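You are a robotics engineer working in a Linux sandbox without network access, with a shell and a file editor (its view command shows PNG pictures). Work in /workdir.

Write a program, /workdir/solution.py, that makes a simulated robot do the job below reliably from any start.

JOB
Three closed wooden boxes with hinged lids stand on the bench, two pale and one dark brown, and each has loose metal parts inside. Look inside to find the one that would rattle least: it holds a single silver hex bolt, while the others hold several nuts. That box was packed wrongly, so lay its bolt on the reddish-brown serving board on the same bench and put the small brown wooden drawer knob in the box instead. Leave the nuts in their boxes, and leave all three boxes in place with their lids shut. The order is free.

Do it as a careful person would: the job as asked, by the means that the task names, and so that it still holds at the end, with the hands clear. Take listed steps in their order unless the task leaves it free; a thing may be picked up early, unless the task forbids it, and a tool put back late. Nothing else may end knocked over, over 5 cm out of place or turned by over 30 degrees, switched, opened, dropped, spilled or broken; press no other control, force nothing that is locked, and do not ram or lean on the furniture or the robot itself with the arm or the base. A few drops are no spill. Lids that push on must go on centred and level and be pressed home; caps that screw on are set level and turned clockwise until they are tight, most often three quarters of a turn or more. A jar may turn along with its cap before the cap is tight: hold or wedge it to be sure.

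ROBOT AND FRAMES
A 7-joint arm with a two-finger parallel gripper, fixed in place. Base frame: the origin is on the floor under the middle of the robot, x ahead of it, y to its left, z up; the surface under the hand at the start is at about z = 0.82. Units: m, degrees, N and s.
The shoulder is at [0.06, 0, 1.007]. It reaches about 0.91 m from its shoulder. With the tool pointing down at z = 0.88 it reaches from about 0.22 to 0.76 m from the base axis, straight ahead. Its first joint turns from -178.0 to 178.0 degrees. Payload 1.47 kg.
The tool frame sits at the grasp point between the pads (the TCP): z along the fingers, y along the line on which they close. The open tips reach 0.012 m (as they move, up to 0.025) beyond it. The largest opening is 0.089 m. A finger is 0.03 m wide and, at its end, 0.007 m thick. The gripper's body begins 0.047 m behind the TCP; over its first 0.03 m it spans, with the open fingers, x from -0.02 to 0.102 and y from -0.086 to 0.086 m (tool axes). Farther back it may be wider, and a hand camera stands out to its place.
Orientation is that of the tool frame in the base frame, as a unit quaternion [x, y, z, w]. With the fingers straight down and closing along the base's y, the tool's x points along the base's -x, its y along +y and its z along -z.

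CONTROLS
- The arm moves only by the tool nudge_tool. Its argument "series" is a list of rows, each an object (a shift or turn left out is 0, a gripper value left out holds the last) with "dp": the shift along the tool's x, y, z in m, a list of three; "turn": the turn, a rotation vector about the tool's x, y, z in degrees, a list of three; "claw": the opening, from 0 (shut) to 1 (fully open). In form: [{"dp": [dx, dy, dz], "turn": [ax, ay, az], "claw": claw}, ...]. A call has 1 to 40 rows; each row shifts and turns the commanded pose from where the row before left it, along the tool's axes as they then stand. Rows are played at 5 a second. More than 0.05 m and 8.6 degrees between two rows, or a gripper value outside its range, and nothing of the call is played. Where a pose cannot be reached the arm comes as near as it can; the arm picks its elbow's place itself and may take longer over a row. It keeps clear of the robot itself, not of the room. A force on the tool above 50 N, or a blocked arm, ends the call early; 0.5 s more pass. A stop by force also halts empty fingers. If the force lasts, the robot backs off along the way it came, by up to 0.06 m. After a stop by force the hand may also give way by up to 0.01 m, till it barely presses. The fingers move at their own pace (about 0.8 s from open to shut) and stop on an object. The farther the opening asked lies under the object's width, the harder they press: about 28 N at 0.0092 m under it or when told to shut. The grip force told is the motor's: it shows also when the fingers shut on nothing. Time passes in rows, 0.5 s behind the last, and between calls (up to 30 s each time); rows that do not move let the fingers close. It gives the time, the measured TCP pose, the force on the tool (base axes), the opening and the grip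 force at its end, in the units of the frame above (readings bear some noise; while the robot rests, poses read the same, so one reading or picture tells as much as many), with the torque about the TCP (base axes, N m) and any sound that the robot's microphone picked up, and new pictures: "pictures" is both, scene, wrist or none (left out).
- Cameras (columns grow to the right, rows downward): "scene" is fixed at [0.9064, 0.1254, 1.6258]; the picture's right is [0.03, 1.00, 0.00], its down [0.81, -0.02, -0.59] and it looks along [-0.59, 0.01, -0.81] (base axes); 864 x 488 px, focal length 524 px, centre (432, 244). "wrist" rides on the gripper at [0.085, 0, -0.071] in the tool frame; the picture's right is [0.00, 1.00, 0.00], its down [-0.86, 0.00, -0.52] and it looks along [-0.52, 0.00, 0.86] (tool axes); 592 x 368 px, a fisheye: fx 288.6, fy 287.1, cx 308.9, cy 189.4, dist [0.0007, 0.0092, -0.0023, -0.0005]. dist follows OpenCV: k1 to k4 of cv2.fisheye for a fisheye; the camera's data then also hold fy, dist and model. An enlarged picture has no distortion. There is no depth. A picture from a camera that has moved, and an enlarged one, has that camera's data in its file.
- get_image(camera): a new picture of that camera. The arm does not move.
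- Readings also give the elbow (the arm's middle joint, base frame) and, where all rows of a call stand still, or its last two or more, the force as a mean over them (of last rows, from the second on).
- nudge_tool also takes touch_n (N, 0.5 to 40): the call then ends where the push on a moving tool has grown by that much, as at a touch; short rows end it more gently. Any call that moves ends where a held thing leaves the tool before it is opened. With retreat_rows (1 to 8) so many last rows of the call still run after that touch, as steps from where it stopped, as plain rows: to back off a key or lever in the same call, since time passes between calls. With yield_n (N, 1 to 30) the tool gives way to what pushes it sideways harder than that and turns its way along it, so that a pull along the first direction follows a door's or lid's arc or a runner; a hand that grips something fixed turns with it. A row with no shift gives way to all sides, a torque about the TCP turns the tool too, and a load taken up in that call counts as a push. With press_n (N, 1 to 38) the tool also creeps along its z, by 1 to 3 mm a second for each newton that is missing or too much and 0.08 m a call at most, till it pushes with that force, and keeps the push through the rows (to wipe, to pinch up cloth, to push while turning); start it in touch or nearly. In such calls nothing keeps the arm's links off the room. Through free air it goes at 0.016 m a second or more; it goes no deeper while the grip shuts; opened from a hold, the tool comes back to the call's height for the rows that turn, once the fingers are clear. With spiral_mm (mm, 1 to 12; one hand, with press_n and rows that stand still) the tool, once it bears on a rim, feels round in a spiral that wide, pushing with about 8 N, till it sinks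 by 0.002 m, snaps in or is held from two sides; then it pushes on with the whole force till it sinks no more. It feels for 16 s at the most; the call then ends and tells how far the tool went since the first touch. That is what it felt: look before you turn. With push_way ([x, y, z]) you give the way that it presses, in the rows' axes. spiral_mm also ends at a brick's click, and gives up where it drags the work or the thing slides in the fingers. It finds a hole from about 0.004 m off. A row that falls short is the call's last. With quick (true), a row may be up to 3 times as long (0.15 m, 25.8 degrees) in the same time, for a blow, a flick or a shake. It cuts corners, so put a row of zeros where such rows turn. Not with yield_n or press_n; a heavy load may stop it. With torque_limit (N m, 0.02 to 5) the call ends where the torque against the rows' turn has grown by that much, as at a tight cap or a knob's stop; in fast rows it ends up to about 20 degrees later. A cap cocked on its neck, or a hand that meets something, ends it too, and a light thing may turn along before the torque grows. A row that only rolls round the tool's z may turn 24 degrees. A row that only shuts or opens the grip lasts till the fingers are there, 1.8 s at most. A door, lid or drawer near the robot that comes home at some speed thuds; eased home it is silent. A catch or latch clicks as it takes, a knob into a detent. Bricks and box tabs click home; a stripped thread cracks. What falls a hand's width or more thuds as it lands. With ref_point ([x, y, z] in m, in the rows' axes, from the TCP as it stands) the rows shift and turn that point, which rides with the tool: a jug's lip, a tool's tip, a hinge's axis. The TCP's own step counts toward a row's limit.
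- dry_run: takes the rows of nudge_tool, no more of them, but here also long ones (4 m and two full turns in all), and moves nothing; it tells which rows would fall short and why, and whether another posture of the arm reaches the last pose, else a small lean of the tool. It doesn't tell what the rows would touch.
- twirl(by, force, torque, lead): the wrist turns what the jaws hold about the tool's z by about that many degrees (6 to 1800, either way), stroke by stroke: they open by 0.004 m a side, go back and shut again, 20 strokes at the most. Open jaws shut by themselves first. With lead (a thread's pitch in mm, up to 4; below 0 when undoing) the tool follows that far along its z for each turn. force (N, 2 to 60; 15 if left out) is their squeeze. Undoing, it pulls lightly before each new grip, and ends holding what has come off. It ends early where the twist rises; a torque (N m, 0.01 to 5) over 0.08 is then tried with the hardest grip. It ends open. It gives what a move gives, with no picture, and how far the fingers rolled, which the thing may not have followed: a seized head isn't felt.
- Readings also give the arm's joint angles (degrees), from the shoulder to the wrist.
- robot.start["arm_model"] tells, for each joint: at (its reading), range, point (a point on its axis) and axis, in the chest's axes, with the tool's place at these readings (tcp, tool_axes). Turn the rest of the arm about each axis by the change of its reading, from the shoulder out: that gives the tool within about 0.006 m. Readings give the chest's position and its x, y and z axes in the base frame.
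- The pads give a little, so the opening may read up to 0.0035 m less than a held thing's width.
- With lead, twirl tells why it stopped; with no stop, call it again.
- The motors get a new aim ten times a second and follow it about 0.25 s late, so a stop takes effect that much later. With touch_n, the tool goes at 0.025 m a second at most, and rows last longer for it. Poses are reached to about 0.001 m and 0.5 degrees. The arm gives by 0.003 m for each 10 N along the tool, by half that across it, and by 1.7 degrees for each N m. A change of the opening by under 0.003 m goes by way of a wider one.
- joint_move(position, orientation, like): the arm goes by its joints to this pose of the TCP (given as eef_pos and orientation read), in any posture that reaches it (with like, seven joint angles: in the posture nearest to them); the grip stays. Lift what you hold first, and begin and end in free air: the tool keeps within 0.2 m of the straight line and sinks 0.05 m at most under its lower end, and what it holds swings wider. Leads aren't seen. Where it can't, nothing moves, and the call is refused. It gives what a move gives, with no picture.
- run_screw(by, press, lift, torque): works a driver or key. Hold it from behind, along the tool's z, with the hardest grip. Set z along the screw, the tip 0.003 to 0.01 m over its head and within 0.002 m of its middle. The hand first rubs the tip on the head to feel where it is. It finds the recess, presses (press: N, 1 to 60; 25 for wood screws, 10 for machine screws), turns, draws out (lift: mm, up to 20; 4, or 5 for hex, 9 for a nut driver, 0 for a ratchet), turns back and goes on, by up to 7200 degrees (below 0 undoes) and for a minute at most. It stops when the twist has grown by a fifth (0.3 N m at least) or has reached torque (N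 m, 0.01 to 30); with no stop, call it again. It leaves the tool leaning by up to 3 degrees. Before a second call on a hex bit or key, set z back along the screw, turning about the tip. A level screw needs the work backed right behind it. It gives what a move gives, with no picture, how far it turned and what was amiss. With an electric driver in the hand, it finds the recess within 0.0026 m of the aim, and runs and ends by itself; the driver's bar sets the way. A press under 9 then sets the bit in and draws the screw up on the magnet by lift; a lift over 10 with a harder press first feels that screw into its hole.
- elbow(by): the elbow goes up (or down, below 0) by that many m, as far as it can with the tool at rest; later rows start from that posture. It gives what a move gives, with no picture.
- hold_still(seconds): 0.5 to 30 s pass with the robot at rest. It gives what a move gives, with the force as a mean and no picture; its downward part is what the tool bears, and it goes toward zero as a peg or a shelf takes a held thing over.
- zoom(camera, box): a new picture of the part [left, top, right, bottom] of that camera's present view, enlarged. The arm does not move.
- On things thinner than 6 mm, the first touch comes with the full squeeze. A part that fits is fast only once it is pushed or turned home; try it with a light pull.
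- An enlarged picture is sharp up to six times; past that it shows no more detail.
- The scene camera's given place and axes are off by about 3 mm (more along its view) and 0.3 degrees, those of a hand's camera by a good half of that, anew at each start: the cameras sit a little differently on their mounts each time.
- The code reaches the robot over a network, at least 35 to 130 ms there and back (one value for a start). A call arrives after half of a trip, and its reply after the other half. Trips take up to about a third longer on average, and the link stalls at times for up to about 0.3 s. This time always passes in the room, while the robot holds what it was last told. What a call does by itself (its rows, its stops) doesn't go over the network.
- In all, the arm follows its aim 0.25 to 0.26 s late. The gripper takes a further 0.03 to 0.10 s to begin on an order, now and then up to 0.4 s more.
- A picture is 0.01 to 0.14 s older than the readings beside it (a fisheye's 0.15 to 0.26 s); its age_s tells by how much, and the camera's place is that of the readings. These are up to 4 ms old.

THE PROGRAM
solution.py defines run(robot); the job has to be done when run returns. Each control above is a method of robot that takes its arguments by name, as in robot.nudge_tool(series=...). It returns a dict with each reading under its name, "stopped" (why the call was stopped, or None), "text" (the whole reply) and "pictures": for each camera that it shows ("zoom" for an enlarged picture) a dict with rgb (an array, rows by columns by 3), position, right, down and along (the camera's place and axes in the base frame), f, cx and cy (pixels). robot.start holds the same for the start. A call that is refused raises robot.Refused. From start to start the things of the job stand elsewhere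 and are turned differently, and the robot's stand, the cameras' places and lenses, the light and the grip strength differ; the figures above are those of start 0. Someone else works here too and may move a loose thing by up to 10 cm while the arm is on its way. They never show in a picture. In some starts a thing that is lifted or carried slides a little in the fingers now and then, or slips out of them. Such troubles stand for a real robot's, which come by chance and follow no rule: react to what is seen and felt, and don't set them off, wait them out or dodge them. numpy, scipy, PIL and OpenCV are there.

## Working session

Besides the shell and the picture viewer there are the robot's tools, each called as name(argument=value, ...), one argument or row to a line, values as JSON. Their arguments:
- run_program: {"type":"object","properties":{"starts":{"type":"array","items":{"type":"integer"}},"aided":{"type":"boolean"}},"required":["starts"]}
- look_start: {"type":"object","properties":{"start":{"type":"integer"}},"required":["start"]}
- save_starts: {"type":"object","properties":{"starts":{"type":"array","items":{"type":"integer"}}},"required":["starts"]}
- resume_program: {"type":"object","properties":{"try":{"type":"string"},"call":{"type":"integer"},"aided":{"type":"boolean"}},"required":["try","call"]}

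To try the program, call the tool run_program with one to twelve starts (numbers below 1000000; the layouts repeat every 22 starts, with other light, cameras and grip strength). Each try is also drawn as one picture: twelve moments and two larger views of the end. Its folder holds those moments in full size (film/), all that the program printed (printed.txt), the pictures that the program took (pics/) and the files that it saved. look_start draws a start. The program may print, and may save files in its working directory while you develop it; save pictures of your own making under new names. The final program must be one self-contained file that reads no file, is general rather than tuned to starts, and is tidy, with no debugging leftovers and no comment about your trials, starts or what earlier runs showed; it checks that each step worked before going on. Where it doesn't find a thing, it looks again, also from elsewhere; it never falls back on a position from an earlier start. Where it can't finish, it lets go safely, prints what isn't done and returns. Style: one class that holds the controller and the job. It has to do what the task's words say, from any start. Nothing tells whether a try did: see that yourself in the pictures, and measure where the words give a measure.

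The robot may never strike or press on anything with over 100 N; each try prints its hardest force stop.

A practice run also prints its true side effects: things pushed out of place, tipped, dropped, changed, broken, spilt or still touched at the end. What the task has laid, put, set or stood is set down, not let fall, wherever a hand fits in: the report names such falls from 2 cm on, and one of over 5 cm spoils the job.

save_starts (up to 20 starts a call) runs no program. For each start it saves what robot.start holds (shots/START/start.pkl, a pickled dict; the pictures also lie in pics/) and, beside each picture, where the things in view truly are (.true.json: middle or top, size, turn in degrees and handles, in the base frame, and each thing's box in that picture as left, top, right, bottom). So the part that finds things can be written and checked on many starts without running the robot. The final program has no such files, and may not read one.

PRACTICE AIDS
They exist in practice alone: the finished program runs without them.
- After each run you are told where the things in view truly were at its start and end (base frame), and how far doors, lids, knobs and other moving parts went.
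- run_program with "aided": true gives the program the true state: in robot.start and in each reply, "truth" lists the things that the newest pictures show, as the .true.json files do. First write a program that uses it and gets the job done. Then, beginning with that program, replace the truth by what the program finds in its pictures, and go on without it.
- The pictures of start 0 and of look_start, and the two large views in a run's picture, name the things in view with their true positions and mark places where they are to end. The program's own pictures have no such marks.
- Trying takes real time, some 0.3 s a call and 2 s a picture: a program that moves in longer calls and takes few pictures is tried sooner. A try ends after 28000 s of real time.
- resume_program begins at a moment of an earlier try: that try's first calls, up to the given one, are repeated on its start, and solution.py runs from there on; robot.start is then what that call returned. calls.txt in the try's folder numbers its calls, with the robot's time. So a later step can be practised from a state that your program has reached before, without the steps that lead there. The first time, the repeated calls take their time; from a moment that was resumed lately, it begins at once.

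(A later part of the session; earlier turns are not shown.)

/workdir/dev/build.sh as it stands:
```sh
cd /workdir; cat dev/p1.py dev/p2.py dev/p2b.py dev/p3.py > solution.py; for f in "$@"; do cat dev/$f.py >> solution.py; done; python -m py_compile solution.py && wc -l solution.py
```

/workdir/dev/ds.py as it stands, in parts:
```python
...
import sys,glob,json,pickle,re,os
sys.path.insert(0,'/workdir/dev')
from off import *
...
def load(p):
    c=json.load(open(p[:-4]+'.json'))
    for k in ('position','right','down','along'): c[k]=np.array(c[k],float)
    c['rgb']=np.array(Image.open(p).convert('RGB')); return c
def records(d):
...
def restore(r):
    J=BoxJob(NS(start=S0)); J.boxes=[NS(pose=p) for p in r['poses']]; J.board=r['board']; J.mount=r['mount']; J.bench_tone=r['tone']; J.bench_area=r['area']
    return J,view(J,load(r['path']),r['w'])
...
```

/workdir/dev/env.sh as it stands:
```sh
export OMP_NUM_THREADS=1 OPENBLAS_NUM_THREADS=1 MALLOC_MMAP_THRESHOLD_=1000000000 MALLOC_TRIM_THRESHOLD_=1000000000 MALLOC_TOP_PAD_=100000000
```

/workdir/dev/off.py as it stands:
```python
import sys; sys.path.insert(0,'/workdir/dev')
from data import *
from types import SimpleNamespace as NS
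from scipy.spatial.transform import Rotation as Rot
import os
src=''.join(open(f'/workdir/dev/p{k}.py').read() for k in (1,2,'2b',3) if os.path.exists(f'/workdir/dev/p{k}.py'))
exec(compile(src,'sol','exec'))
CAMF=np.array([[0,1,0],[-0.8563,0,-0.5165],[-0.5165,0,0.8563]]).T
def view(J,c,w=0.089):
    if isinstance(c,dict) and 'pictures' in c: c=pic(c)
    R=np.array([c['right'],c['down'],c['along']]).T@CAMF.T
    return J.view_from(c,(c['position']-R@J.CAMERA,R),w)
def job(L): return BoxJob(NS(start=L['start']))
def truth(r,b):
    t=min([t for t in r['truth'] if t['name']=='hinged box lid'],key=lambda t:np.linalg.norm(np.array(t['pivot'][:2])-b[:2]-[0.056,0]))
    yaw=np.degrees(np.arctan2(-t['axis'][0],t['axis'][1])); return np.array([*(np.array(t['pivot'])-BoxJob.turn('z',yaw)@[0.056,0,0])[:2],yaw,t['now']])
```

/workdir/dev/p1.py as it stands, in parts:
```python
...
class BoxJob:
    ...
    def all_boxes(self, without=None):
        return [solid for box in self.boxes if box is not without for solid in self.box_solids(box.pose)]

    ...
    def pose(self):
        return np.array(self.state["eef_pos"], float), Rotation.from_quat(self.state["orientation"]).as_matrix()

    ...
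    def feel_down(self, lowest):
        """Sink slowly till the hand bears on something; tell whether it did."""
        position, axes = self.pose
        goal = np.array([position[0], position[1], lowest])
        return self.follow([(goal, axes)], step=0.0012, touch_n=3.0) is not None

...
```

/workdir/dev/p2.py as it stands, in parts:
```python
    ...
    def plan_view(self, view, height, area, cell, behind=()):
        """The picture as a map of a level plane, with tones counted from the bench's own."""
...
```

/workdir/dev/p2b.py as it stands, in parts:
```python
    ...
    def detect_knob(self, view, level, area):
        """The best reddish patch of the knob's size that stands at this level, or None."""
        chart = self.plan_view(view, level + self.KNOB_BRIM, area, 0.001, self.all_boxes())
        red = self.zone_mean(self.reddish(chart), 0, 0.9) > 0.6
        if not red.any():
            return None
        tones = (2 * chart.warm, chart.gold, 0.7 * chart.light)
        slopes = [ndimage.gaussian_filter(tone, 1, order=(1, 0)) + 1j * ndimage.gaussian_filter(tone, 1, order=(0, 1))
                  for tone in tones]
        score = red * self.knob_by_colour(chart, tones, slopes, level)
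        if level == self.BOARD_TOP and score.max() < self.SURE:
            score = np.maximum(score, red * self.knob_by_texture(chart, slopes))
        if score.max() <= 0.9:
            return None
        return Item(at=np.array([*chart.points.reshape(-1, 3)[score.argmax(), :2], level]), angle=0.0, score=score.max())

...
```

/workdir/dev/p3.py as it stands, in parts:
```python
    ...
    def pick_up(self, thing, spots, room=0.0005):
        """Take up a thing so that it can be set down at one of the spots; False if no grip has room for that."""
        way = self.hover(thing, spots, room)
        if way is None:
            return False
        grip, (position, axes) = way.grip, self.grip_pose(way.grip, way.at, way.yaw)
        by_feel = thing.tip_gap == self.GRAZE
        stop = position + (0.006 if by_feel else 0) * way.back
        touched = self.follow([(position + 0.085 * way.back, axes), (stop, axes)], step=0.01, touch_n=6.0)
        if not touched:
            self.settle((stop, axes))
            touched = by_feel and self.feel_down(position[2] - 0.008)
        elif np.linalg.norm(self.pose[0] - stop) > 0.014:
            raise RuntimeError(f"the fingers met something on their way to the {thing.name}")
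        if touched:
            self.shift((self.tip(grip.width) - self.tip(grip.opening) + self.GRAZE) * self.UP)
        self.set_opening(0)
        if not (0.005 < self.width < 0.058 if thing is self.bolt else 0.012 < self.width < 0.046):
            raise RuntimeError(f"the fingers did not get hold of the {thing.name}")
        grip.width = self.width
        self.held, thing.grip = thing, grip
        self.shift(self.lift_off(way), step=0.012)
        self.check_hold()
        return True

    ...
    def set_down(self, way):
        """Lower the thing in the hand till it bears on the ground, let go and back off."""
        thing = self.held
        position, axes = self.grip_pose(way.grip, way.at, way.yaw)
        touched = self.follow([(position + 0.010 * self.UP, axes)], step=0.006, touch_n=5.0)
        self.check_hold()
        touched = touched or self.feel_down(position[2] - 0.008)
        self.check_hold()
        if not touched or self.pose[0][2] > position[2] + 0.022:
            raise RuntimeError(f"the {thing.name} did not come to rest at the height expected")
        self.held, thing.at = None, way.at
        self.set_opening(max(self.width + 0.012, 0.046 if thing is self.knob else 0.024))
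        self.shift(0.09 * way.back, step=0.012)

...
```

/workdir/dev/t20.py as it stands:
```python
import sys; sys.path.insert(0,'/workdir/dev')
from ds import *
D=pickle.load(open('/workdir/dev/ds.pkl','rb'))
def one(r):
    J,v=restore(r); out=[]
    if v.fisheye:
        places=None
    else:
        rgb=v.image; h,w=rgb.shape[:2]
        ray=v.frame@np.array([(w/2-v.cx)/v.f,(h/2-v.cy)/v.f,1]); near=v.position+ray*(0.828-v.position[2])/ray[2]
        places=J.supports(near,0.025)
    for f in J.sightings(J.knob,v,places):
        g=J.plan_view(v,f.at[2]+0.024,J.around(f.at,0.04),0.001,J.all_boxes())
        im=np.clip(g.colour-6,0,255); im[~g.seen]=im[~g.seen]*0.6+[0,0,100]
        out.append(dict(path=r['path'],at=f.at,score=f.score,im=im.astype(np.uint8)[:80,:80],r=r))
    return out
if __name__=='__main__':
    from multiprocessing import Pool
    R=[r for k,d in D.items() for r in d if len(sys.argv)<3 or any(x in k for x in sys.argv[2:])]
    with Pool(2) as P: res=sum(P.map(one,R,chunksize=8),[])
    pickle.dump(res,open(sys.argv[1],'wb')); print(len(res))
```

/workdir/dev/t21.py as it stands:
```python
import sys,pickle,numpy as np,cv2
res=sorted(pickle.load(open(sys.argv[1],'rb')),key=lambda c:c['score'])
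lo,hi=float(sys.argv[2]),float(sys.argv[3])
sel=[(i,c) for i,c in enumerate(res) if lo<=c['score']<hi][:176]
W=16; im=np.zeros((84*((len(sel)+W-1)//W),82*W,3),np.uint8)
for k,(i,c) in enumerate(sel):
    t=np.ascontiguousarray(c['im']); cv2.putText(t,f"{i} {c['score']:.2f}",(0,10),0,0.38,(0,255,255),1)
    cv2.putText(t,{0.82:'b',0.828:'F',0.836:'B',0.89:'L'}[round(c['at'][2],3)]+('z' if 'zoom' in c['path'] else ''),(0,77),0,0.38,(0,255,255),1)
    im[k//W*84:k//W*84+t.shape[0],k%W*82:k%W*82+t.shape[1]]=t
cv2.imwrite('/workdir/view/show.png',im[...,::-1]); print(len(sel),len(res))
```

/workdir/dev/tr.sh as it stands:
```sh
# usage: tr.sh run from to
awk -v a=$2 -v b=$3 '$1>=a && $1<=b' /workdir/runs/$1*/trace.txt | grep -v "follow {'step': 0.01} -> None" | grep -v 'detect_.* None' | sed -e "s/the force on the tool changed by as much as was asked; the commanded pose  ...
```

View /workdir/view/show.png

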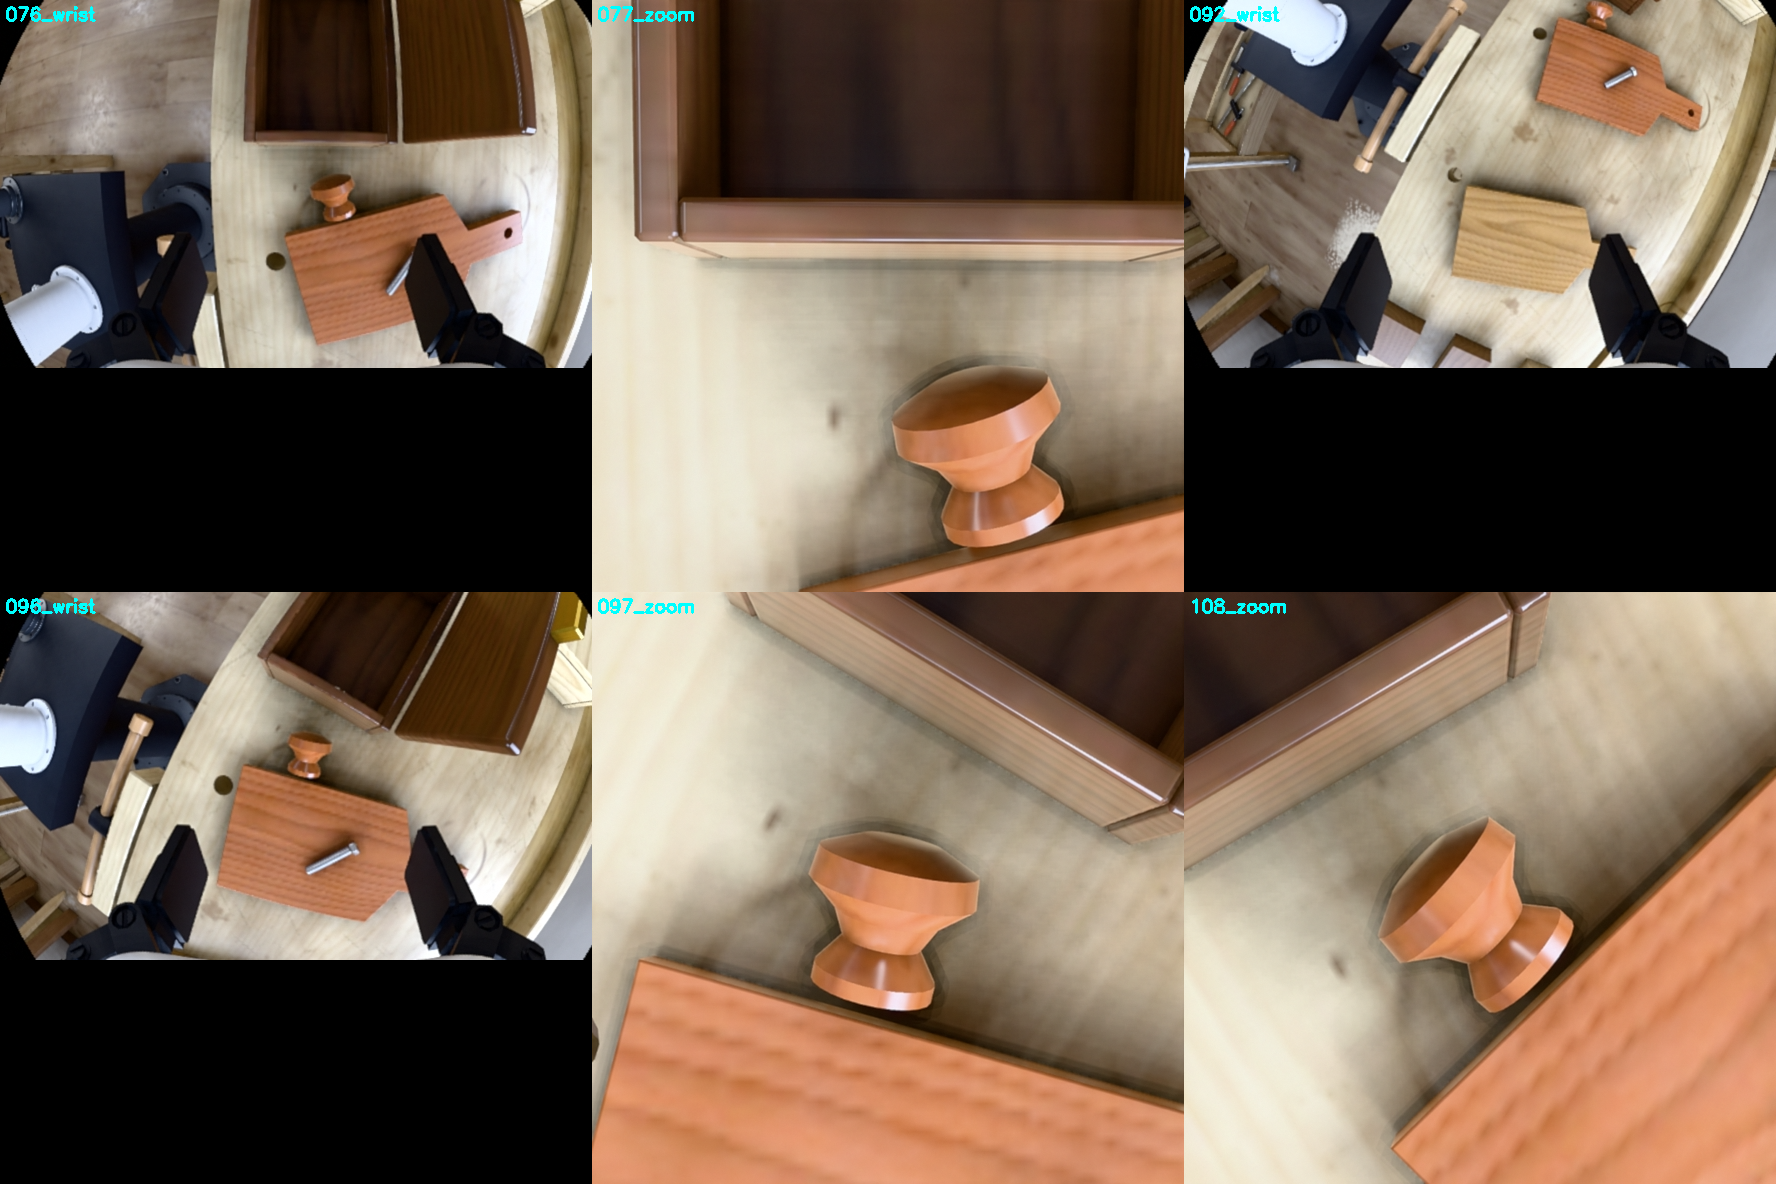

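```bash
cd /workdir && . dev/env.sh && python - <<'E'
s=open('dev/p2b.py').read()
s=s.replace('''        chart = self.plan_view(view, level + self.KNOB_BRIM, area, 0.001, self.all_boxes())
        red =''','''        blanked = self.all_boxes()
        if level == self.BENCH and self.board is not None:
            blanked += [(centre, axes, half + 0.01 * self.UP) for centre, axes, half in self.board.solids]
        chart = self.plan_view(view, level + self.KNOB_BRIM, area, 0.001, blanked)
        red =''')
open('dev/p2b.py','w').write(s)
s=open('dev/p3.py').read()
s=s.replace("touched = by_feel and self.feel_down(position[2] - 0.008)","touched = by_feel and self.feel_down(position[2] - 0.013)")
s=s.replace("self.pose[0][2] > position[2] + 0.022","self.pose[0][2] > position[2] + self.KNOB_HEIGHT")
s=s.replace("touched = touched or self.feel_down(position[2] - 0.008)","touched = touched or self.feel_down(position[2] - 0.012)")
open('dev/p3.py','w').write(s)
E
python dev/ds.py 022 020_start1 020_start4 && (time python dev/t20.py /tmp/k3.pkl 022_start7 022_start41 022_start18 022_start33 020_start4) 2>&1 | tail -5; python dev/t21.py /tmp/k3.pkl 0.9 1.45
```

```text
46 1947
203

real	2m58.167s
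user	5m45.136s
sys	0m1.125s
174 203
```

View /workdir/view/show.png

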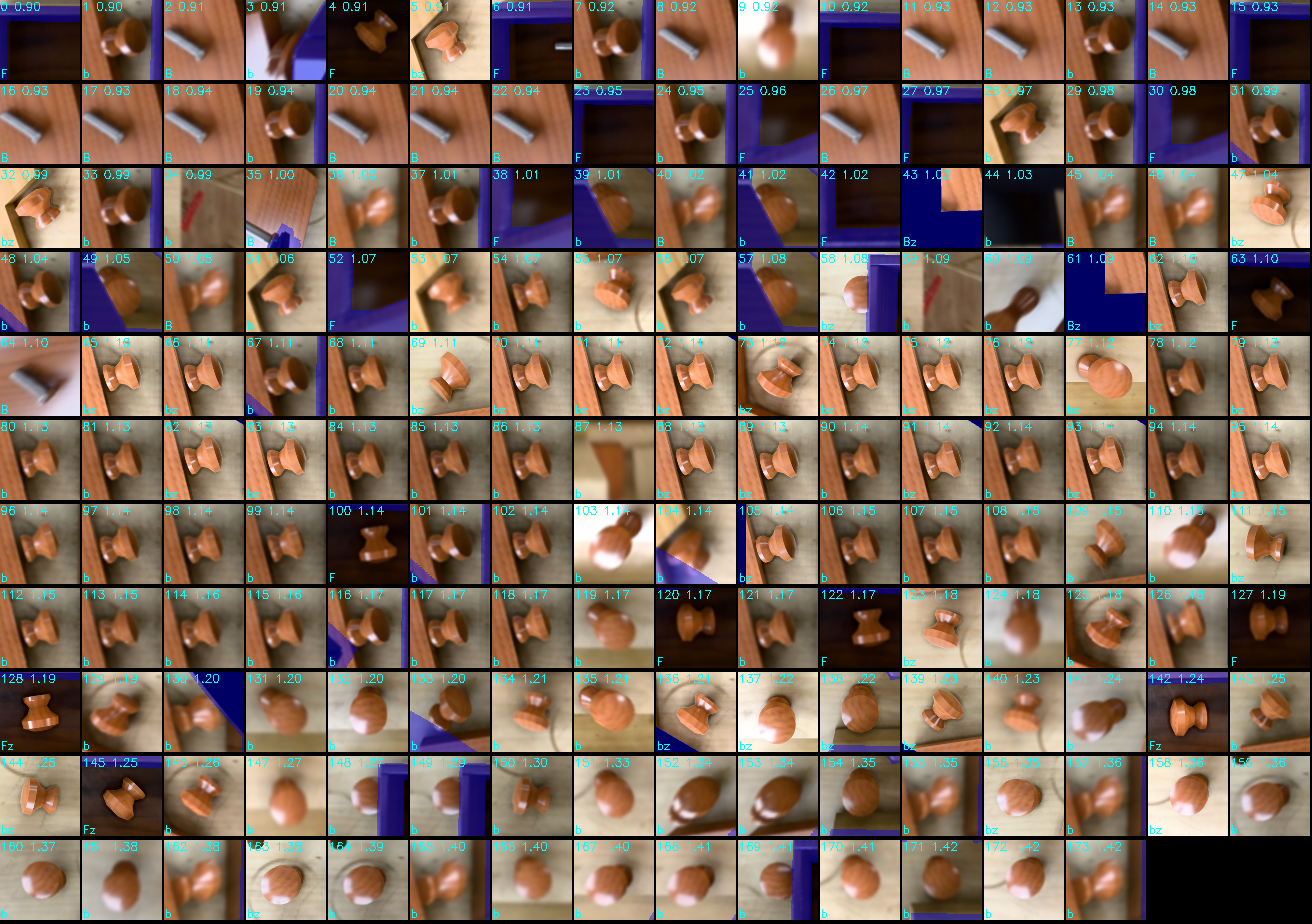

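```bash
cd /workdir && echo '{"drop": {"knob": [[0.05,0.85],[0.05,0.85]]}, "seed": 7}' > dev/plan.json; sh dev/build.sh tail inject
```

```text
1465 solution.py
```

run_program(
  starts=[7,25,8,13,45,46,48,53,54,58],
)

```text
start 7: the program ran to its end; ended at 310 s after 168 calls; force stops 0; side effects: none; picture: runs/023_start7/film.png
truly, at the start (base frame, m): hinged box lid middle [0.468, 0.32, 0.886], turned to -0.0 degrees (shut 0.0, open 100.0); serving board middle [0.571, 0.131, 0.828], turned -76.0 degrees; drawer knob middle [0.725, 0.317, 0.837], turned -99.0 degrees; hinged box middle [0.47, 0.32, 0.85], turned -90.0 degrees; hinged box lid middle [0.468, 0.54, 0.886], turned to -0.0 degrees (shut 0.0, open 100.0)
truly, at the end (base frame, m): hinged box lid middle [0.471, 0.322, 0.886], turned to -0.0 degrees (shut 0.0, open 100.0); hex bolt middle [0.547, 0.127, 0.841], turned -118.0 degrees; serving board middle [0.571, 0.131, 0.828], turned -76.0 degrees; hinged box middle [0.472, 0.322, 0.85], turned -92.0 degrees; hinged box lid middle [0.468, 0.54, 0.886], turned to -0.0 degrees (shut 0.0, open 100.0); third bench vice jaw middle [0.346, -0.01, 0.788], slid to 0.006 (shut 0.0, open 0.06); hinged box middle [0.47, 0.54, 0.85], turned -90.0 degrees; third bench vice handle middle [0.298, -0.01, 0.78], turned to 540.0 degrees (shut 0.0, open 5400.0); hinged box lid middle [0.668, 0.49, 0.886], turned to -0.0 degrees (shut 0.0, open 100.0)
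truly, parts that move: hinged box lid turns from 0 (shut) to 100 (open) degrees: -0 at the start, -0 to -0 on the way, -0 at the end; hinged box lid turns from 0 (shut) to 100 (open) degrees: -0 at the start, -0 to -0 on the way, -0 at the end; hinged box lid turns from 0 (shut) to 100 (open) degrees: -0 at the start, -0 to -0 on the way, -0 at the end; third bench vice jaw slides from 0 (shut) to 60 (open) mm: 6 at the start, 6 to 6 on the way, 6 at the end; third bench vice handle turns from 0 (shut) to 5400 (open) degrees: 540 at the start, 540 to 540 on the way, 540 at the end; hinged box lid turns from 0 (shut) to 100 (open) degrees: 97.6 at the start, 97.5 to 97.7 on the way, 97.6 at the end; hinged box lid turns from 0 (shut) to 100 (open) degrees: 97.4 at the start, 97.2 to 97.4 on the way, 97.3 at the end; hinged box lid turns from 0 (shut) to 100 (open) degrees: 97.2 at the start, -0 to 97.2 on the way, -0 at the end
dropped knob [0.478 0.159 0.917]
Trouble: the knob slipped out of the fingers
dropped knob [0.594 0.28  0.878]
Trouble: the knob slipped out of the fingers
The job is done.
t 310.1 wall 385

start 25: the program ran to its end; ended at 256 s after 151 calls; force stops 0; side effects: none; picture: runs/023_start25/film.png
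truly, at the start (base frame, m): hinged box lid middle [0.419, 0.27, 0.886], turned to -0.0 degrees (shut 0.0, open 100.0); serving board middle [0.574, 0.086, 0.828], turned 80.0 degrees; drawer knob middle [0.537, 0.306, 0.837], turned 13.0 degrees; serving board middle [0.533, -0.16, 0.828], turned -71.0 degrees; third bench vice jaw middle [0.296, -0.06, 0.788], slid to 0.006 (shut 0.0, open 0.06)
truly, at the end (base frame, m): hinged box lid middle [0.421, 0.272, 0.886], turned to -0.0 degrees (shut 0.0, open 100.0); hex bolt middle [0.595, 0.083, 0.841], turned -119.0 degrees; serving board middle [0.574, 0.086, 0.828], turned 80.0 degrees; hinged box middle [0.422, 0.272, 0.85], turned -91.0 degrees; hinged box lid middle [0.419, 0.49, 0.886], turned to -0.0 degrees (shut 0.0, open 100.0); hinged box lid middle [0.619, 0.44, 0.886], turned to -0.0 degrees (shut 0.0, open 100.0); hinged box middle [0.42, 0.49, 0.85], turned -90.0 degrees; hinged box middle [0.62, 0.44, 0.85], turned -90.0 degrees
truly, parts that move: hinged box lid turns from 0 (shut) to 100 (open) degrees: -0 at the start, -0 to -0 on the way, -0 at the end; third bench vice jaw slides from 0 (shut) to 60 (open) mm: 6 at the start, 6 to 6 on the way, 6 at the end; hinged box lid turns from 0 (shut) to 100 (open) degrees: -0 at the start, -0 to -0 on the way, -0 at the end; hinged box lid turns from 0 (shut) to 100 (open) degrees: -0 at the start, -0 to -0 on the way, -0 at the end; hinged box lid turns from 0 (shut) to 100 (open) degrees: -0 at the start, -0 to -0 on the way, -0 at the end; third bench vice handle turns from 0 (shut) to 5400 (open) degrees: 540 at the start, 540 to 540 on the way, 540 at the end; hinged box lid turns from 0 (shut) to 100 (open) degrees: 98.8 at the start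, 98.7 to 98.8 on the way, 98.8 at the end; hinged box lid turns from 0 (shut) to 100 (open) degrees: 98.7 at the start, -0 to 98.7 on the way, -0 at the end
dropped knob [0.58  0.254 0.884]
Trouble: the knob slipped out of the fingers
dropped knob [0.563 0.232 0.878]
Trouble: the knob slipped out of the fingers
The job is done.
t 256.1 wall 307

start 8: the program ran to its end; ended at 403 s after 240 calls; force stops 0; side effects: none; picture: runs/023_start8/film.png
truly, at the start (base frame, m): hinged box lid middle [0.469, 0.27, 0.886], turned to -0.0 degrees (shut 0.0, open 100.0); serving board middle [0.555, 0.062, 0.828], turned -91.0 degrees; drawer knob middle [0.702, 0.261, 0.837], turned -20.0 degrees; hinged box middle [0.47, 0.27, 0.85], turned -90.0 degrees; hinged box lid middle [0.469, 0.49, 0.886], turned to -0.0 degrees (shut 0.0, open 100.0); hinged box middle [0.47, 0.49, 0.85], turned -90.0 degrees; hinged box lid middle [0.669, 0.44, 0.886], turned to -0.0 degrees (shut 0.0, open 100.0)
truly, at the end (base frame, m): hinged box lid middle [0.47, 0.271, 0.886], turned to -0.0 degrees (shut 0.0, open 100.0); hex bolt middle [0.531, 0.065, 0.841], turned -119.0 degrees; serving board middle [0.555, 0.062, 0.828], turned -91.0 degrees; drawer knob middle [0.782, 0.046, 0.791], turned -142.0 degrees; hinged box middle [0.471, 0.271, 0.85], turned -91.0 degrees; hinged box lid middle [0.469, 0.49, 0.886], turned to -0.0 degrees (shut 0.0, open 100.0); hinged box middle [0.47, 0.49, 0.85], turned -90.0 degrees; hinged box lid middle [0.669, 0.44, 0.886], turned to -0.0 degrees (shut 0.0, open 100.0); hinged box middle [0.67, 0.44, 0.85], turned -90.0 degrees
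truly, parts that move: hinged box lid turns from 0 (shut) to 100 (open) degrees: -0 at the start, -0 to -0 on the way, -0 at the end; hinged box lid turns from 0 (shut) to 100 (open) degrees: -0 at the start, -0 to -0 on the way, -0 at the end; hinged box lid turns from 0 (shut) to 100 (open) degrees: -0 at the start, -0 to -0 on the way, -0 at the end; third bench vice jaw slides from 0 (shut) to 60 (open) mm: 6 at the start, 6 to 6 on the way, 6 at the end; third bench vice handle turns from 0 (shut) to 5400 (open) degrees: 540 at the start, 540 to 540 on the way, 540 at the end; hinged box lid turns from 0 (shut) to 100 (open) degrees: 97.9 at the start, 97.8 to 97.9 on the way, 97.9 at the end; hinged box lid turns from 0 (shut) to 100 (open) degrees: 97.9 at the start, 97.9 to 97.9 on the way, 97.9 at the end; hinged box lid turns from 0 (shut) to 100 (open) degrees: 97.8 at the start, 97.8 to 97.8 on the way, 97.8 at the end
dropped knob [0.652 0.09  0.915]
Trouble: the knob slipped out of the fingers
Trouble: the knob was not found
Trouble: the knob was not found
Trouble: the knob was not found
Trouble: the knob was not found
Trouble: the knob was not found
Not done: putting the knob in the box.
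t 403.1 wall 555

start 13: the program ran to its end; ended at 288 s after 180 calls; force stops 0; side effects: none; picture: runs/023_start13/film.png
truly, at the start (base frame, m): hinged box lid middle [0.419, 0.32, 0.886], turned to -0.0 degrees (shut 0.0, open 100.0); serving board middle [0.522, 0.117, 0.828], turned -75.0 degrees; drawer knob middle [0.552, 0.245, 0.837], turned 140.0 degrees
truly, at the end (base frame, m): hinged box lid middle [0.419, 0.32, 0.886], turned to -0.0 degrees (shut 0.0, open 100.0); hex bolt middle [0.499, 0.11, 0.841], turned -117.0 degrees; serving board middle [0.522, 0.117, 0.828], turned -75.0 degrees; hinged box middle [0.42, 0.319, 0.85], turned -91.0 degrees; hinged box lid middle [0.419, 0.54, 0.886], turned to -0.0 degrees (shut 0.0, open 100.0); hinged box lid middle [0.619, 0.49, 0.886], turned to -0.0 degrees (shut 0.0, open 100.0); hinged box middle [0.42, 0.54, 0.85], turned -90.0 degrees; third bench vice jaw middle [0.296, -0.01, 0.788], slid to 0.006 (shut 0.0, open 0.06); hinged box middle [0.62, 0.49, 0.85], turned -90.0 degrees
truly, parts that move: hinged box lid turns from 0 (shut) to 100 (open) degrees: -0 at the start, -0 to 96.1 on the way, -0 at the end; hinged box lid turns from 0 (shut) to 100 (open) degrees: -0 at the start, -0 to -0 on the way, 0 at the end; hinged box lid turns from 0 (shut) to 100 (open) degrees: -0 at the start, -0 to -0 on the way, -0 at the end; hinged box lid turns from 0 (shut) to 100 (open) degrees: -0 at the start, -0 to -0 on the way, -0 at the end; third bench vice jaw slides from 0 (shut) to 60 (open) mm: 6 at the start, 6 to 6 on the way, 6 at the end; third bench vice handle turns from 0 (shut) to 5400 (open) degrees: 540 at the start, 540 to 540 on the way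, 540 at the end; hinged box lid turns from 0 (shut) to 100 (open) degrees: 96 at the start, 96 to 96.1 on the way, 96.1 at the end; hinged box lid turns from 0 (shut) to 100 (open) degrees: 96.1 at the start, 96.1 to 96.1 on the way, 96.1 at the end
dropped knob [0.593 0.121 0.915]
Trouble: the knob slipped out of the fingers
dropped knob [0.431 0.226 0.934]
Trouble: the knob slipped out of the fingers
Trouble: there was no room to grip the bolt
The job is done.
t 287.8 wall 353

start 45: the program ran to its end; ended at 232 s after 141 calls; force stops 0; side effects: none; picture: runs/023_start45/film.png
truly, at the start (base frame, m): hinged box lid middle [0.468, 0.32, 0.886], turned to -0.0 degrees (shut 0.0, open 100.0); serving board middle [0.584, 0.089, 0.828], turned -105.0 degrees; drawer knob middle [0.596, 0.276, 0.837], turned -116.0 degrees; third bench vice jaw middle [0.346, -0.01, 0.788], slid to 0.006 (shut 0.0, open 0.06); serving board middle [0.583, -0.11, 0.828], turned -71.0 degrees; third bench vice handle middle [0.298, -0.01, 0.78], turned to 540.0 degrees (shut 0.0, open 5400.0); offcut middle [0.46, -0.34, 0.838], turned -90.0 degrees; offcut middle [0.57, -0.34, 0.837], turned -90.0 degrees
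truly, at the end (base frame, m): hinged box lid middle [0.474, 0.325, 0.886], turned to -0.0 degrees (shut 0.0, open 100.0); hex bolt middle [0.561, 0.097, 0.841], turned -119.0 degrees; serving board middle [0.584, 0.089, 0.828], turned -105.0 degrees; hinged box middle [0.476, 0.324, 0.85], turned -91.0 degrees; hinged box lid middle [0.468, 0.54, 0.886], turned to -0.0 degrees (shut 0.0, open 100.0); third bench vice jaw middle [0.346, -0.01, 0.788], slid to 0.006 (shut 0.0, open 0.06); hinged box middle [0.47, 0.54, 0.85], turned -90.0 degrees; third bench vice handle middle [0.298, -0.01, 0.78], turned to 540.0 degrees (shut 0.0, open 5400.0); hinged box lid middle [0.668, 0.49, 0.886], turned to -0.0 degrees (shut 0.0, open 100.0)
truly, parts that move: hinged box lid turns from 0 (shut) to 100 (open) degrees: -0 at the start, -0 to 99.9 on the way, -0 at the end; third bench vice jaw slides from 0 (shut) to 60 (open) mm: 6 at the start, 6 to 6 on the way, 6 at the end; third bench vice handle turns from 0 (shut) to 5400 (open) degrees: 540 at the start, 540 to 540 on the way, 540 at the end; hinged box lid turns from 0 (shut) to 100 (open) degrees: -0 at the start, -0 to -0 on the way, -0 at the end; hinged box lid turns from 0 (shut) to 100 (open) degrees: -0 at the start, -0 to -0 on the way, -0 at the end; hinged box lid turns from 0 (shut) to 100 (open) degrees: -0 at the start, -0 to -0 on the way, -0 at the end; hinged box lid turns from 0 (shut) to 100 (open) degrees: 98.7 at the start, 98.7 to 98.7 on the way, 98.7 at the end; hinged box lid turns from 0 (shut) to 100 (open) degrees: 99.8 at the start, 99.8 to 100 on the way, 100 at the end
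dropped knob [0.626 0.156 0.907]
Trouble: the knob slipped out of the fingers
dropped knob [0.646 0.062 0.901]
Trouble: the knob slipped out of the fingers
The job is done.
t 231.9 wall 273

start 46: the program ran to its end; ended at 241 s after 160 calls; force stops 0; side effects: none; picture: runs/023_start46/film.png
truly, at the start (base frame, m): hinged box lid middle [0.418, 0.27, 0.886], turned to -0.0 degrees (shut 0.0, open 100.0); serving board middle [0.489, 0.084, 0.828], turned -72.0 degrees; drawer knob middle [0.68, 0.05, 0.837], turned -28.0 degrees; hinged box lid middle [0.418, 0.49, 0.886], turned to -0.0 degrees (shut 0.0, open 100.0); hinged box middle [0.42, 0.27, 0.85], turned -90.0 degrees; hinged box middle [0.42, 0.49, 0.85], turned -90.0 degrees
truly, at the end (base frame, m): hinged box lid middle [0.424, 0.272, 0.886], turned to -0.0 degrees (shut 0.0, open 100.0); hex bolt middle [0.469, 0.076, 0.841], turned -117.0 degrees; serving board middle [0.489, 0.084, 0.828], turned -72.0 degrees; hinged box middle [0.426, 0.272, 0.85], turned -89.0 degrees; hinged box lid middle [0.418, 0.49, 0.886], turned to -0.0 degrees (shut 0.0, open 100.0); hinged box lid middle [0.618, 0.44, 0.886], turned to -0.0 degrees (shut 0.0, open 100.0); hinged box middle [0.42, 0.49, 0.85], turned -90.0 degrees; hinged box middle [0.62, 0.44, 0.85], turned -90.0 degrees
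truly, parts that move: hinged box lid turns from 0 (shut) to 100 (open) degrees: -0 at the start, -0 to -0 on the way, -0 at the end; hinged box lid turns from 0 (shut) to 100 (open) degrees: -0 at the start, -0 to -0 on the way, -0 at the end; hinged box lid turns from 0 (shut) to 100 (open) degrees: -0 at the start, -0 to -0 on the way, -0 at the end; third bench vice jaw slides from 0 (shut) to 60 (open) mm: 6 at the start, 6 to 6 on the way, 6 at the end; third bench vice handle turns from 0 (shut) to 5400 (open) degrees: 540 at the start, 540 to 540 on the way, 540 at the end; hinged box lid turns from 0 (shut) to 100 (open) degrees: 94.3 at the start, 94.3 to 94.4 on the way, 94.4 at the end; hinged box lid turns from 0 (shut) to 100 (open) degrees: 94.3 at the start, -0 to 94.3 on the way, -0 at the end; hinged box lid turns from 0 (shut) to 100 (open) degrees: -0 at the start, -0 to -0 on the way, -0 at the end
dropped knob [0.521 0.091 0.92 ]
Trouble: the knob slipped out of the fingers
dropped knob [0.487 0.079 0.906]
Trouble: the knob slipped out of the fingers
The job is done.
t 240.8 wall 298

start 48: the program ran to its end; ended at 184 s after 94 calls; force stops 0; side effects: drawer knob was let fall 3 cm into its place; picture: runs/023_start48/film.png
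truly, at the start (base frame, m): hinged box lid middle [0.518, 0.27, 0.886], turned to -0.0 degrees (shut 0.0, open 100.0); serving board middle [0.619, 0.056, 0.828], turned 94.0 degrees; drawer knob middle [0.791, 0.281, 0.837], turned 140.0 degrees
truly, at the end (base frame, m): hinged box lid middle [0.523, 0.271, 0.886], turned to -0.0 degrees (shut 0.0, open 100.0); hex bolt middle [0.636, 0.06, 0.841], turned -119.0 degrees; serving board middle [0.619, 0.056, 0.828], turned 94.0 degrees; drawer knob middle [0.767, -0.023, 0.836], turned 149.0 degrees; hinged box middle [0.525, 0.271, 0.85], turned -89.0 degrees; hinged box lid middle [0.518, 0.49, 0.886], turned to -0.0 degrees (shut 0.0, open 100.0); hinged box middle [0.52, 0.49, 0.85], turned -90.0 degrees; hinged box lid middle [0.718, 0.44, 0.886], turned to -0.0 degrees (shut 0.0, open 100.0)
truly, parts that move: hinged box lid turns from 0 (shut) to 100 (open) degrees: -0 at the start, -0 to 96.4 on the way, 96.4 at the end; hinged box lid turns from 0 (shut) to 100 (open) degrees: -0 at the start, -0 to -0 on the way, -0 at the end; hinged box lid turns from 0 (shut) to 100 (open) degrees: -0 at the start, -0 to -0 on the way, -0 at the end; hinged box lid turns from 0 (shut) to 100 (open) degrees: -0 at the start, -0 to -0 on the way, -0 at the end; third bench vice jaw slides from 0 (shut) to 60 (open) mm: 6 at the start, 6 to 6 on the way, 6 at the end; third bench vice handle turns from 0 (shut) to 5400 (open) degrees: 540 at the start, 540 to 540 on the way, 540 at the end; hinged box lid turns from 0 (shut) to 100 (open) degrees: 96.4 at the start, -0 to 96.4 on the way, -0 at the end; hinged box lid turns from 0 (shut) to 100 (open) degrees: 96.4 at the start, 96.4 to 96.4 on the way, 96.4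 at the end
dropped knob [0.782 0.232 0.886]
Trouble: the knob slipped out of the fingers
Trouble: there is no clear way for the hand
Trouble: there is no clear way for the hand
Trouble: there is no clear way for the hand
Trouble: there is no clear way for the hand
Trouble: there is no clear way for the hand
dropped knob [ 0.752 -0.05   0.885]
Trouble: the knob slipped out of the fingers
Not done: putting the knob in the box.
t 183.7 wall 222

start 53: the program ran to its end; ended at 273 s after 144 calls; force stops 0; side effects: none; picture: runs/023_start53/film.png
truly, at the start (base frame, m): hinged box lid middle [0.519, 0.27, 0.886], turned to -0.0 degrees (shut 0.0, open 100.0); serving board middle [0.685, 0.046, 0.828], turned 90.0 degrees; drawer knob middle [0.671, 0.305, 0.837], turned -29.0 degrees; hinged box middle [0.52, 0.27, 0.85], turned -90.0 degrees; hinged box lid middle [0.519, 0.49, 0.886], turned to -0.0 degrees (shut 0.0, open 100.0); hinged box middle [0.52, 0.49, 0.85], turned -90.0 degrees
truly, at the end (base frame, m): hinged box lid middle [0.521, 0.273, 0.886], turned to -0.0 degrees (shut 0.0, open 100.0); hex bolt middle [0.706, 0.048, 0.841], turned -118.0 degrees; serving board middle [0.685, 0.046, 0.828], turned 90.0 degrees; hinged box middle [0.522, 0.273, 0.85], turned -90.0 degrees; hinged box lid middle [0.519, 0.49, 0.886], turned to -0.0 degrees (shut 0.0, open 100.0); hinged box middle [0.52, 0.49, 0.85], turned -90.0 degrees; hinged box lid middle [0.719, 0.44, 0.886], turned to -0.0 degrees (shut 0.0, open 100.0)
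truly, parts that move: hinged box lid turns from 0 (shut) to 100 (open) degrees: -0 at the start, -0 to -0 on the way, -0 at the end; hinged box lid turns from 0 (shut) to 100 (open) degrees: -0 at the start, -0 to -0 on the way, -0 at the end; hinged box lid turns from 0 (shut) to 100 (open) degrees: -0 at the start, -0 to -0 on the way, -0 at the end; third bench vice jaw slides from 0 (shut) to 60 (open) mm: 6 at the start, 6 to 6 on the way, 6 at the end; third bench vice handle turns from 0 (shut) to 5400 (open) degrees: 540 at the start, 540 to 540 on the way, 540 at the end; hinged box lid turns from 0 (shut) to 100 (open) degrees: 99.6 at the start, 99.6 to 99.6 on the way, 99.6 at the end; hinged box lid turns from 0 (shut) to 100 (open) degrees: 99.9 at the start, 99.9 to 100 on the way, 100 at the end; hinged box lid turns from 0 (shut) to 100 (open) degrees: 99.9 at the start, -0 to 100 on the way, -0 at the end
dropped knob [ 0.524 -0.01   0.884]
Trouble: the knob slipped out of the fingers
dropped knob [0.515 0.066 0.895]
Trouble: the knob slipped out of the fingers
The job is done.
t 272.9 wall 322

start 54: the program ran to its end; ended at 229 s after 140 calls; force stops 0; side effects: none; picture: runs/023_start54/film.png
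truly, at the start (base frame, m): hinged box lid middle [0.468, 0.22, 0.886], turned to -0.0 degrees (shut 0.0, open 100.0); serving board middle [0.632, 0.01, 0.828], turned -105.0 degrees; drawer knob middle [0.593, 0.174, 0.837], turned -63.0 degrees; hinged box lid middle [0.468, 0.44, 0.886], turned to -0.0 degrees (shut 0.0, open 100.0)
truly, at the end (base frame, m): hinged box lid middle [0.47, 0.222, 0.886], turned to -0.0 degrees (shut 0.0, open 100.0); hex bolt middle [0.607, 0.018, 0.841], turned -118.0 degrees; serving board middle [0.632, 0.01, 0.828], turned -105.0 degrees; hinged box middle [0.472, 0.222, 0.85], turned -90.0 degrees; hinged box lid middle [0.468, 0.44, 0.886], turned to -0.0 degrees (shut 0.0, open 100.0); hinged box middle [0.47, 0.44, 0.85], turned -90.0 degrees; hinged box lid middle [0.668, 0.39, 0.886], turned to -0.0 degrees (shut 0.0, open 100.0); hinged box middle [0.67, 0.39, 0.85], turned -90.0 degrees
truly, parts that move: hinged box lid turns from 0 (shut) to 100 (open) degrees: -0 at the start, -0 to -0 on the way, -0 at the end; hinged box lid turns from 0 (shut) to 100 (open) degrees: -0 at the start, -0 to -0 on the way, -0 at the end; hinged box lid turns from 0 (shut) to 100 (open) degrees: -0 at the start, -0 to -0 on the way, -0 at the end; third bench vice jaw slides from 0 (shut) to 60 (open) mm: 6 at the start, 6 to 6 on the way, 6 at the end; third bench vice handle turns from 0 (shut) to 5400 (open) degrees: 540 at the start, 540 to 540 on the way, 540 at the end; hinged box lid turns from 0 (shut) to 100 (open) degrees: 98.2 at the start, 98.2 to 98.2 on the way, 98.2 at the end; hinged box lid turns from 0 (shut) to 100 (open) degrees: 98.6 at the start, 98.6 to 98.8 on the way, 98.8 at the end; hinged box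 lid turns from 0 (shut) to 100 (open) degrees: 98.7 at the start, 98.7 to 98.7 on the way, 98.7 at the end
dropped knob [0.452 0.032 0.889]
Trouble: the knob slipped out of the fingers
dropped knob [0.454 0.111 0.924]
Trouble: the knob slipped out of the fingers
Trouble: the knob slipped out of the fingers
The job is done.
t 228.9 wall 299

start 58: the program ran to its end; ended at 236 s after 143 calls; force stops 0; side effects: none; picture: runs/023_start58/film.png
truly, at the start (base frame, m): hinged box lid middle [0.468, 0.32, 0.886], turned to -0.0 degrees (shut 0.0, open 100.0); serving board middle [0.534, 0.093, 0.828], turned 88.0 degrees; drawer knob middle [0.582, 0.243, 0.837], turned -162.0 degrees
truly, at the end (base frame, m): hinged box lid middle [0.472, 0.321, 0.886], turned to -0.0 degrees (shut 0.0, open 100.0); hex bolt middle [0.555, 0.094, 0.841], turned -119.0 degrees; serving board middle [0.534, 0.093, 0.828], turned 87.0 degrees; hinged box middle [0.474, 0.321, 0.85], turned -92.0 degrees; hinged box lid middle [0.468, 0.54, 0.886], turned to -0.0 degrees (shut 0.0, open 100.0); third bench vice jaw middle [0.346, -0.01, 0.788], slid to 0.006 (shut 0.0, open 0.06); hinged box middle [0.47, 0.54, 0.85], turned -90.0 degrees; third bench vice handle middle [0.298, -0.01, 0.78], turned to 540.0 degrees (shut 0.0, open 5400.0); hinged box lid middle [0.668, 0.49, 0.886], turned to -0.0 degrees (shut 0.0, open 100.0)
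truly, parts that move: hinged box lid turns from 0 (shut) to 100 (open) degrees: -0 at the start, -0 to 99 on the way, -0 at the end; hinged box lid turns from 0 (shut) to 100 (open) degrees: -0 at the start, -0 to -0 on the way, -0 at the end; hinged box lid turns from 0 (shut) to 100 (open) degrees: -0 at the start, -0 to -0 on the way, -0 at the end; hinged box lid turns from 0 (shut) to 100 (open) degrees: -0 at the start, -0 to -0 on the way, -0 at the end; third bench vice jaw slides from 0 (shut) to 60 (open) mm: 6 at the start, 6 to 6 on the way, 6 at the end; third bench vice handle turns from 0 (shut) to 5400 (open) degrees: 540 at the start, 540 to 540 on the way, 540 at the end; hinged box lid turns from 0 (shut) to 100 (open) degrees: 98.3 at the start, 98.3 to 98.3 on the way, 98.3 at the end; hinged box lid turns from 0 (shut) to 100 (open) degrees: 98.9 at the start, -0 to 99 on the way, -0 at the end
dropped knob [0.625 0.21  0.887]
Trouble: the knob slipped out of the fingers
dropped knob [0.51  0.12  0.914]
Trouble: the knob slipped out of the fingers
The job is done.
t 236.0 wall 287
```

```bash
cd /workdir && . dev/env.sh && sh dev/tr.sh 023_start48 95 150 240 | grep -v "measure_box\|detect_" | sed 's/ F=.* w=/ w=/' | tail -22; echo; sh dev/tr.sh 023_start13 0 400 200 | grep "bolt\|choose_grip None" | grep -v detect_ | cut -c1-110; python - <<'E'
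import sys; sys.path.insert(0,'/workdir/dev')
from ds import *
R=records('/workdir/runs/023_start8'); print(R[0]['area'])
best=sorted((r for r in R if 'wrist' in r['path'] and 95<r['t']<200),key=lambda r:np.linalg.norm(np.array(json.load(open(r['path'][:-4]+'.json'))['position'][:2])-[0.78,0.046]))[:1]
ims=[]
for r in [R[0]]+best:
    J,v=restore(r); print(r['path'],v.position)
    g=J.plan_view(v,0.82,((0.55,0.95),(-0.25,0.35)),0.001); im=np.ascontiguousarray(np.clip(g.colour-6,0,255).astype(np.uint8))
    for x in np.arange(0.6,0.95,0.05): cv2.putText(im,f'- {x:.2f}',(0,int((x-0.55)*1000)+4),0,0.4,(0,0,255),1)
    ims.append(im)
cv2.imwrite('/workdir/view/show.png',np.hstack(ims)[...,::-1])
E
```

```text
113.5 set_opening {} p=[0.7818,0.2318,0.8854] w=0.0138/0.0 J=[25,57,-19,51,28,61,60] 
113.5 route n=26 top=1.035 [[0.77,0.24,0.9],[0.69,0.26,0.98],[0.62,0.27,1.03],[0.59,0.27,1.03],[0.56,0.27,1.03]]
124.0 follow {} p=[0.5469,0.2702,1.0288] w=0.0884/0.1 J=[18,16,13,88,-4,77,-149] err=[ 1. -1. -0.2]
124.0 route n=14 top=1.035 [[0.57,0.26,1.03],[0.68,0.23,1.03],[0.76,0.2,1.0]]
129.8 follow {} p=[0.7582,0.1932,0.9792] w=0.0884/0.1 J=[12,41,-3,64,24,61,-59] err=[-0.1 2. -0.5]
130.6 follow {} p=[0.7582,0.1909,0.9802] w=0.0884/0.2 J=[12,40,-3,64,24,62,-59] err=[-0.1 -0.3 0.5]
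130.6 spot True {name:knob,at:[0.7878,0.2219,0.82],angle:0.0,grip:{yaw:60.0,lean:22,width:0.0368,opening:0.062,foot:[0.009,0.0,0.0344]}}
130.6 choose_grip {grip:{yaw:0.0,lean:15,width:0.037,opening:0.062,foot:[0.0062,0.0,0.0277]},at:[0.7878,0.2219,0.82],yaw:0.0,gap:0.012}
130.6 route n=9 top=0.976 [[0.76,0.19,0.98],[0.76,0.22,0.95]]
136.3 follow {} p=[0.7596,0.2228,0.9443] w=0.0626/0.1 J=[16,47,4,57,-9,62,-158] err=[-1.2 0.9 -0.6]
136.3 spot True {name:knob,at:[0.7918,0.2209,0.82],angle:0.0,grip:{yaw:60.0,lean:22,width:0.0368,opening:0.062,foot:[0.009,0.0,0.0344]}}
141.0 follow {touch_n:6.0} p=[0.7862,0.2211,0.8545] w=0.0626/0.1 J=[16,58,4,52,-10,56,-157] err=[ 1.1 -0.8 0.4]
144.1 follow {touch_n:3.0} -> stopped in row 13:TOUCH p=[0.7867,0.2212,0.8437] w=0.0626/0.5 J=[16,59,4,52,-10,55,-157] err=[0.5 0.1 8.4]
144.8 follow {} p=[0.7865,0.221,0.8482] w=0.0626/0.0 J=[16,58,4,52,-10,55,-157] err=[-0.2 -0.2 -0.5]
146.2 set_opening {} p=[0.7866,0.2211,0.8485] w=0.0398/25.9 J=[16,58,4,52,-10,56,-157] 
147.4 follow {} p=[0.7787,0.2204,0.8778] w=0.0398/25.6 J=[16,54,5,55,-10,57,-157] err=[ 0.1 -0.7 -0.7]
147.4 route None
147.4 route None
147.4 route None
147.4 route None
147.4 route None
147.4 route n=26 top=0.885 [[0.78,0.2,0.88],[0.77,0.09,0.88],[0.75,-0.02,0.88],[0.67,-0.06,0.88],[0.55,-0.05,0.88]]

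28.8 spot True {name:bolt,at:[0.4204,0.3195,0.828],angle:90.412}
38.6 spot True {name:bolt,at:[0.4202,0.3195,0.828],angle:90.4721}
41.1 spot True {name:bolt,at:[0.4207,0.3197,0.828],angle:88.8138}
67.8 spot True {name:bolt,at:[0.4992,0.1092,0.836],angle:62.2121,grip:{yaw:360.4721,lean:0,width:0.0506,openin
259.1 spot True {name:bolt,at:[0.5356,0.0536,0.82],angle:-165.2676,grip:{yaw:360.4721,lean:0,width:0.0506,open
259.1 choose_grip None
269.4 spot False {name:bolt,at:[0.5356,0.0536,0.82],angle:-165.2676,grip:{yaw:360.4721,lean:0,width:0.0506,ope
272.9 spot False {name:bolt,at:[0.5356,0.0536,0.82],angle:-165.2676,grip:{yaw:360.4721,lean:0,width:0.0506,ope
276.6 spot False {name:bolt,at:[0.5356,0.0536,0.82],angle:-165.2676,grip:{yaw:360.4721,lean:0,width:0.0506,ope
280.6 spot True {name:bolt,at:[0.4989,0.1106,0.836],angle:62.2829,grip:{yaw:360.4721,lean:0,width:0.0506,openi
[[ 0.356  0.82 ]
 [-0.3    0.7  ]]
/workdir/runs/023_start8/pics/002_wrist.png [0.536 0.22  1.274]
/workdir/runs/023_start8/pics/122_wrist.png [0.77  0.036 1.078]
```

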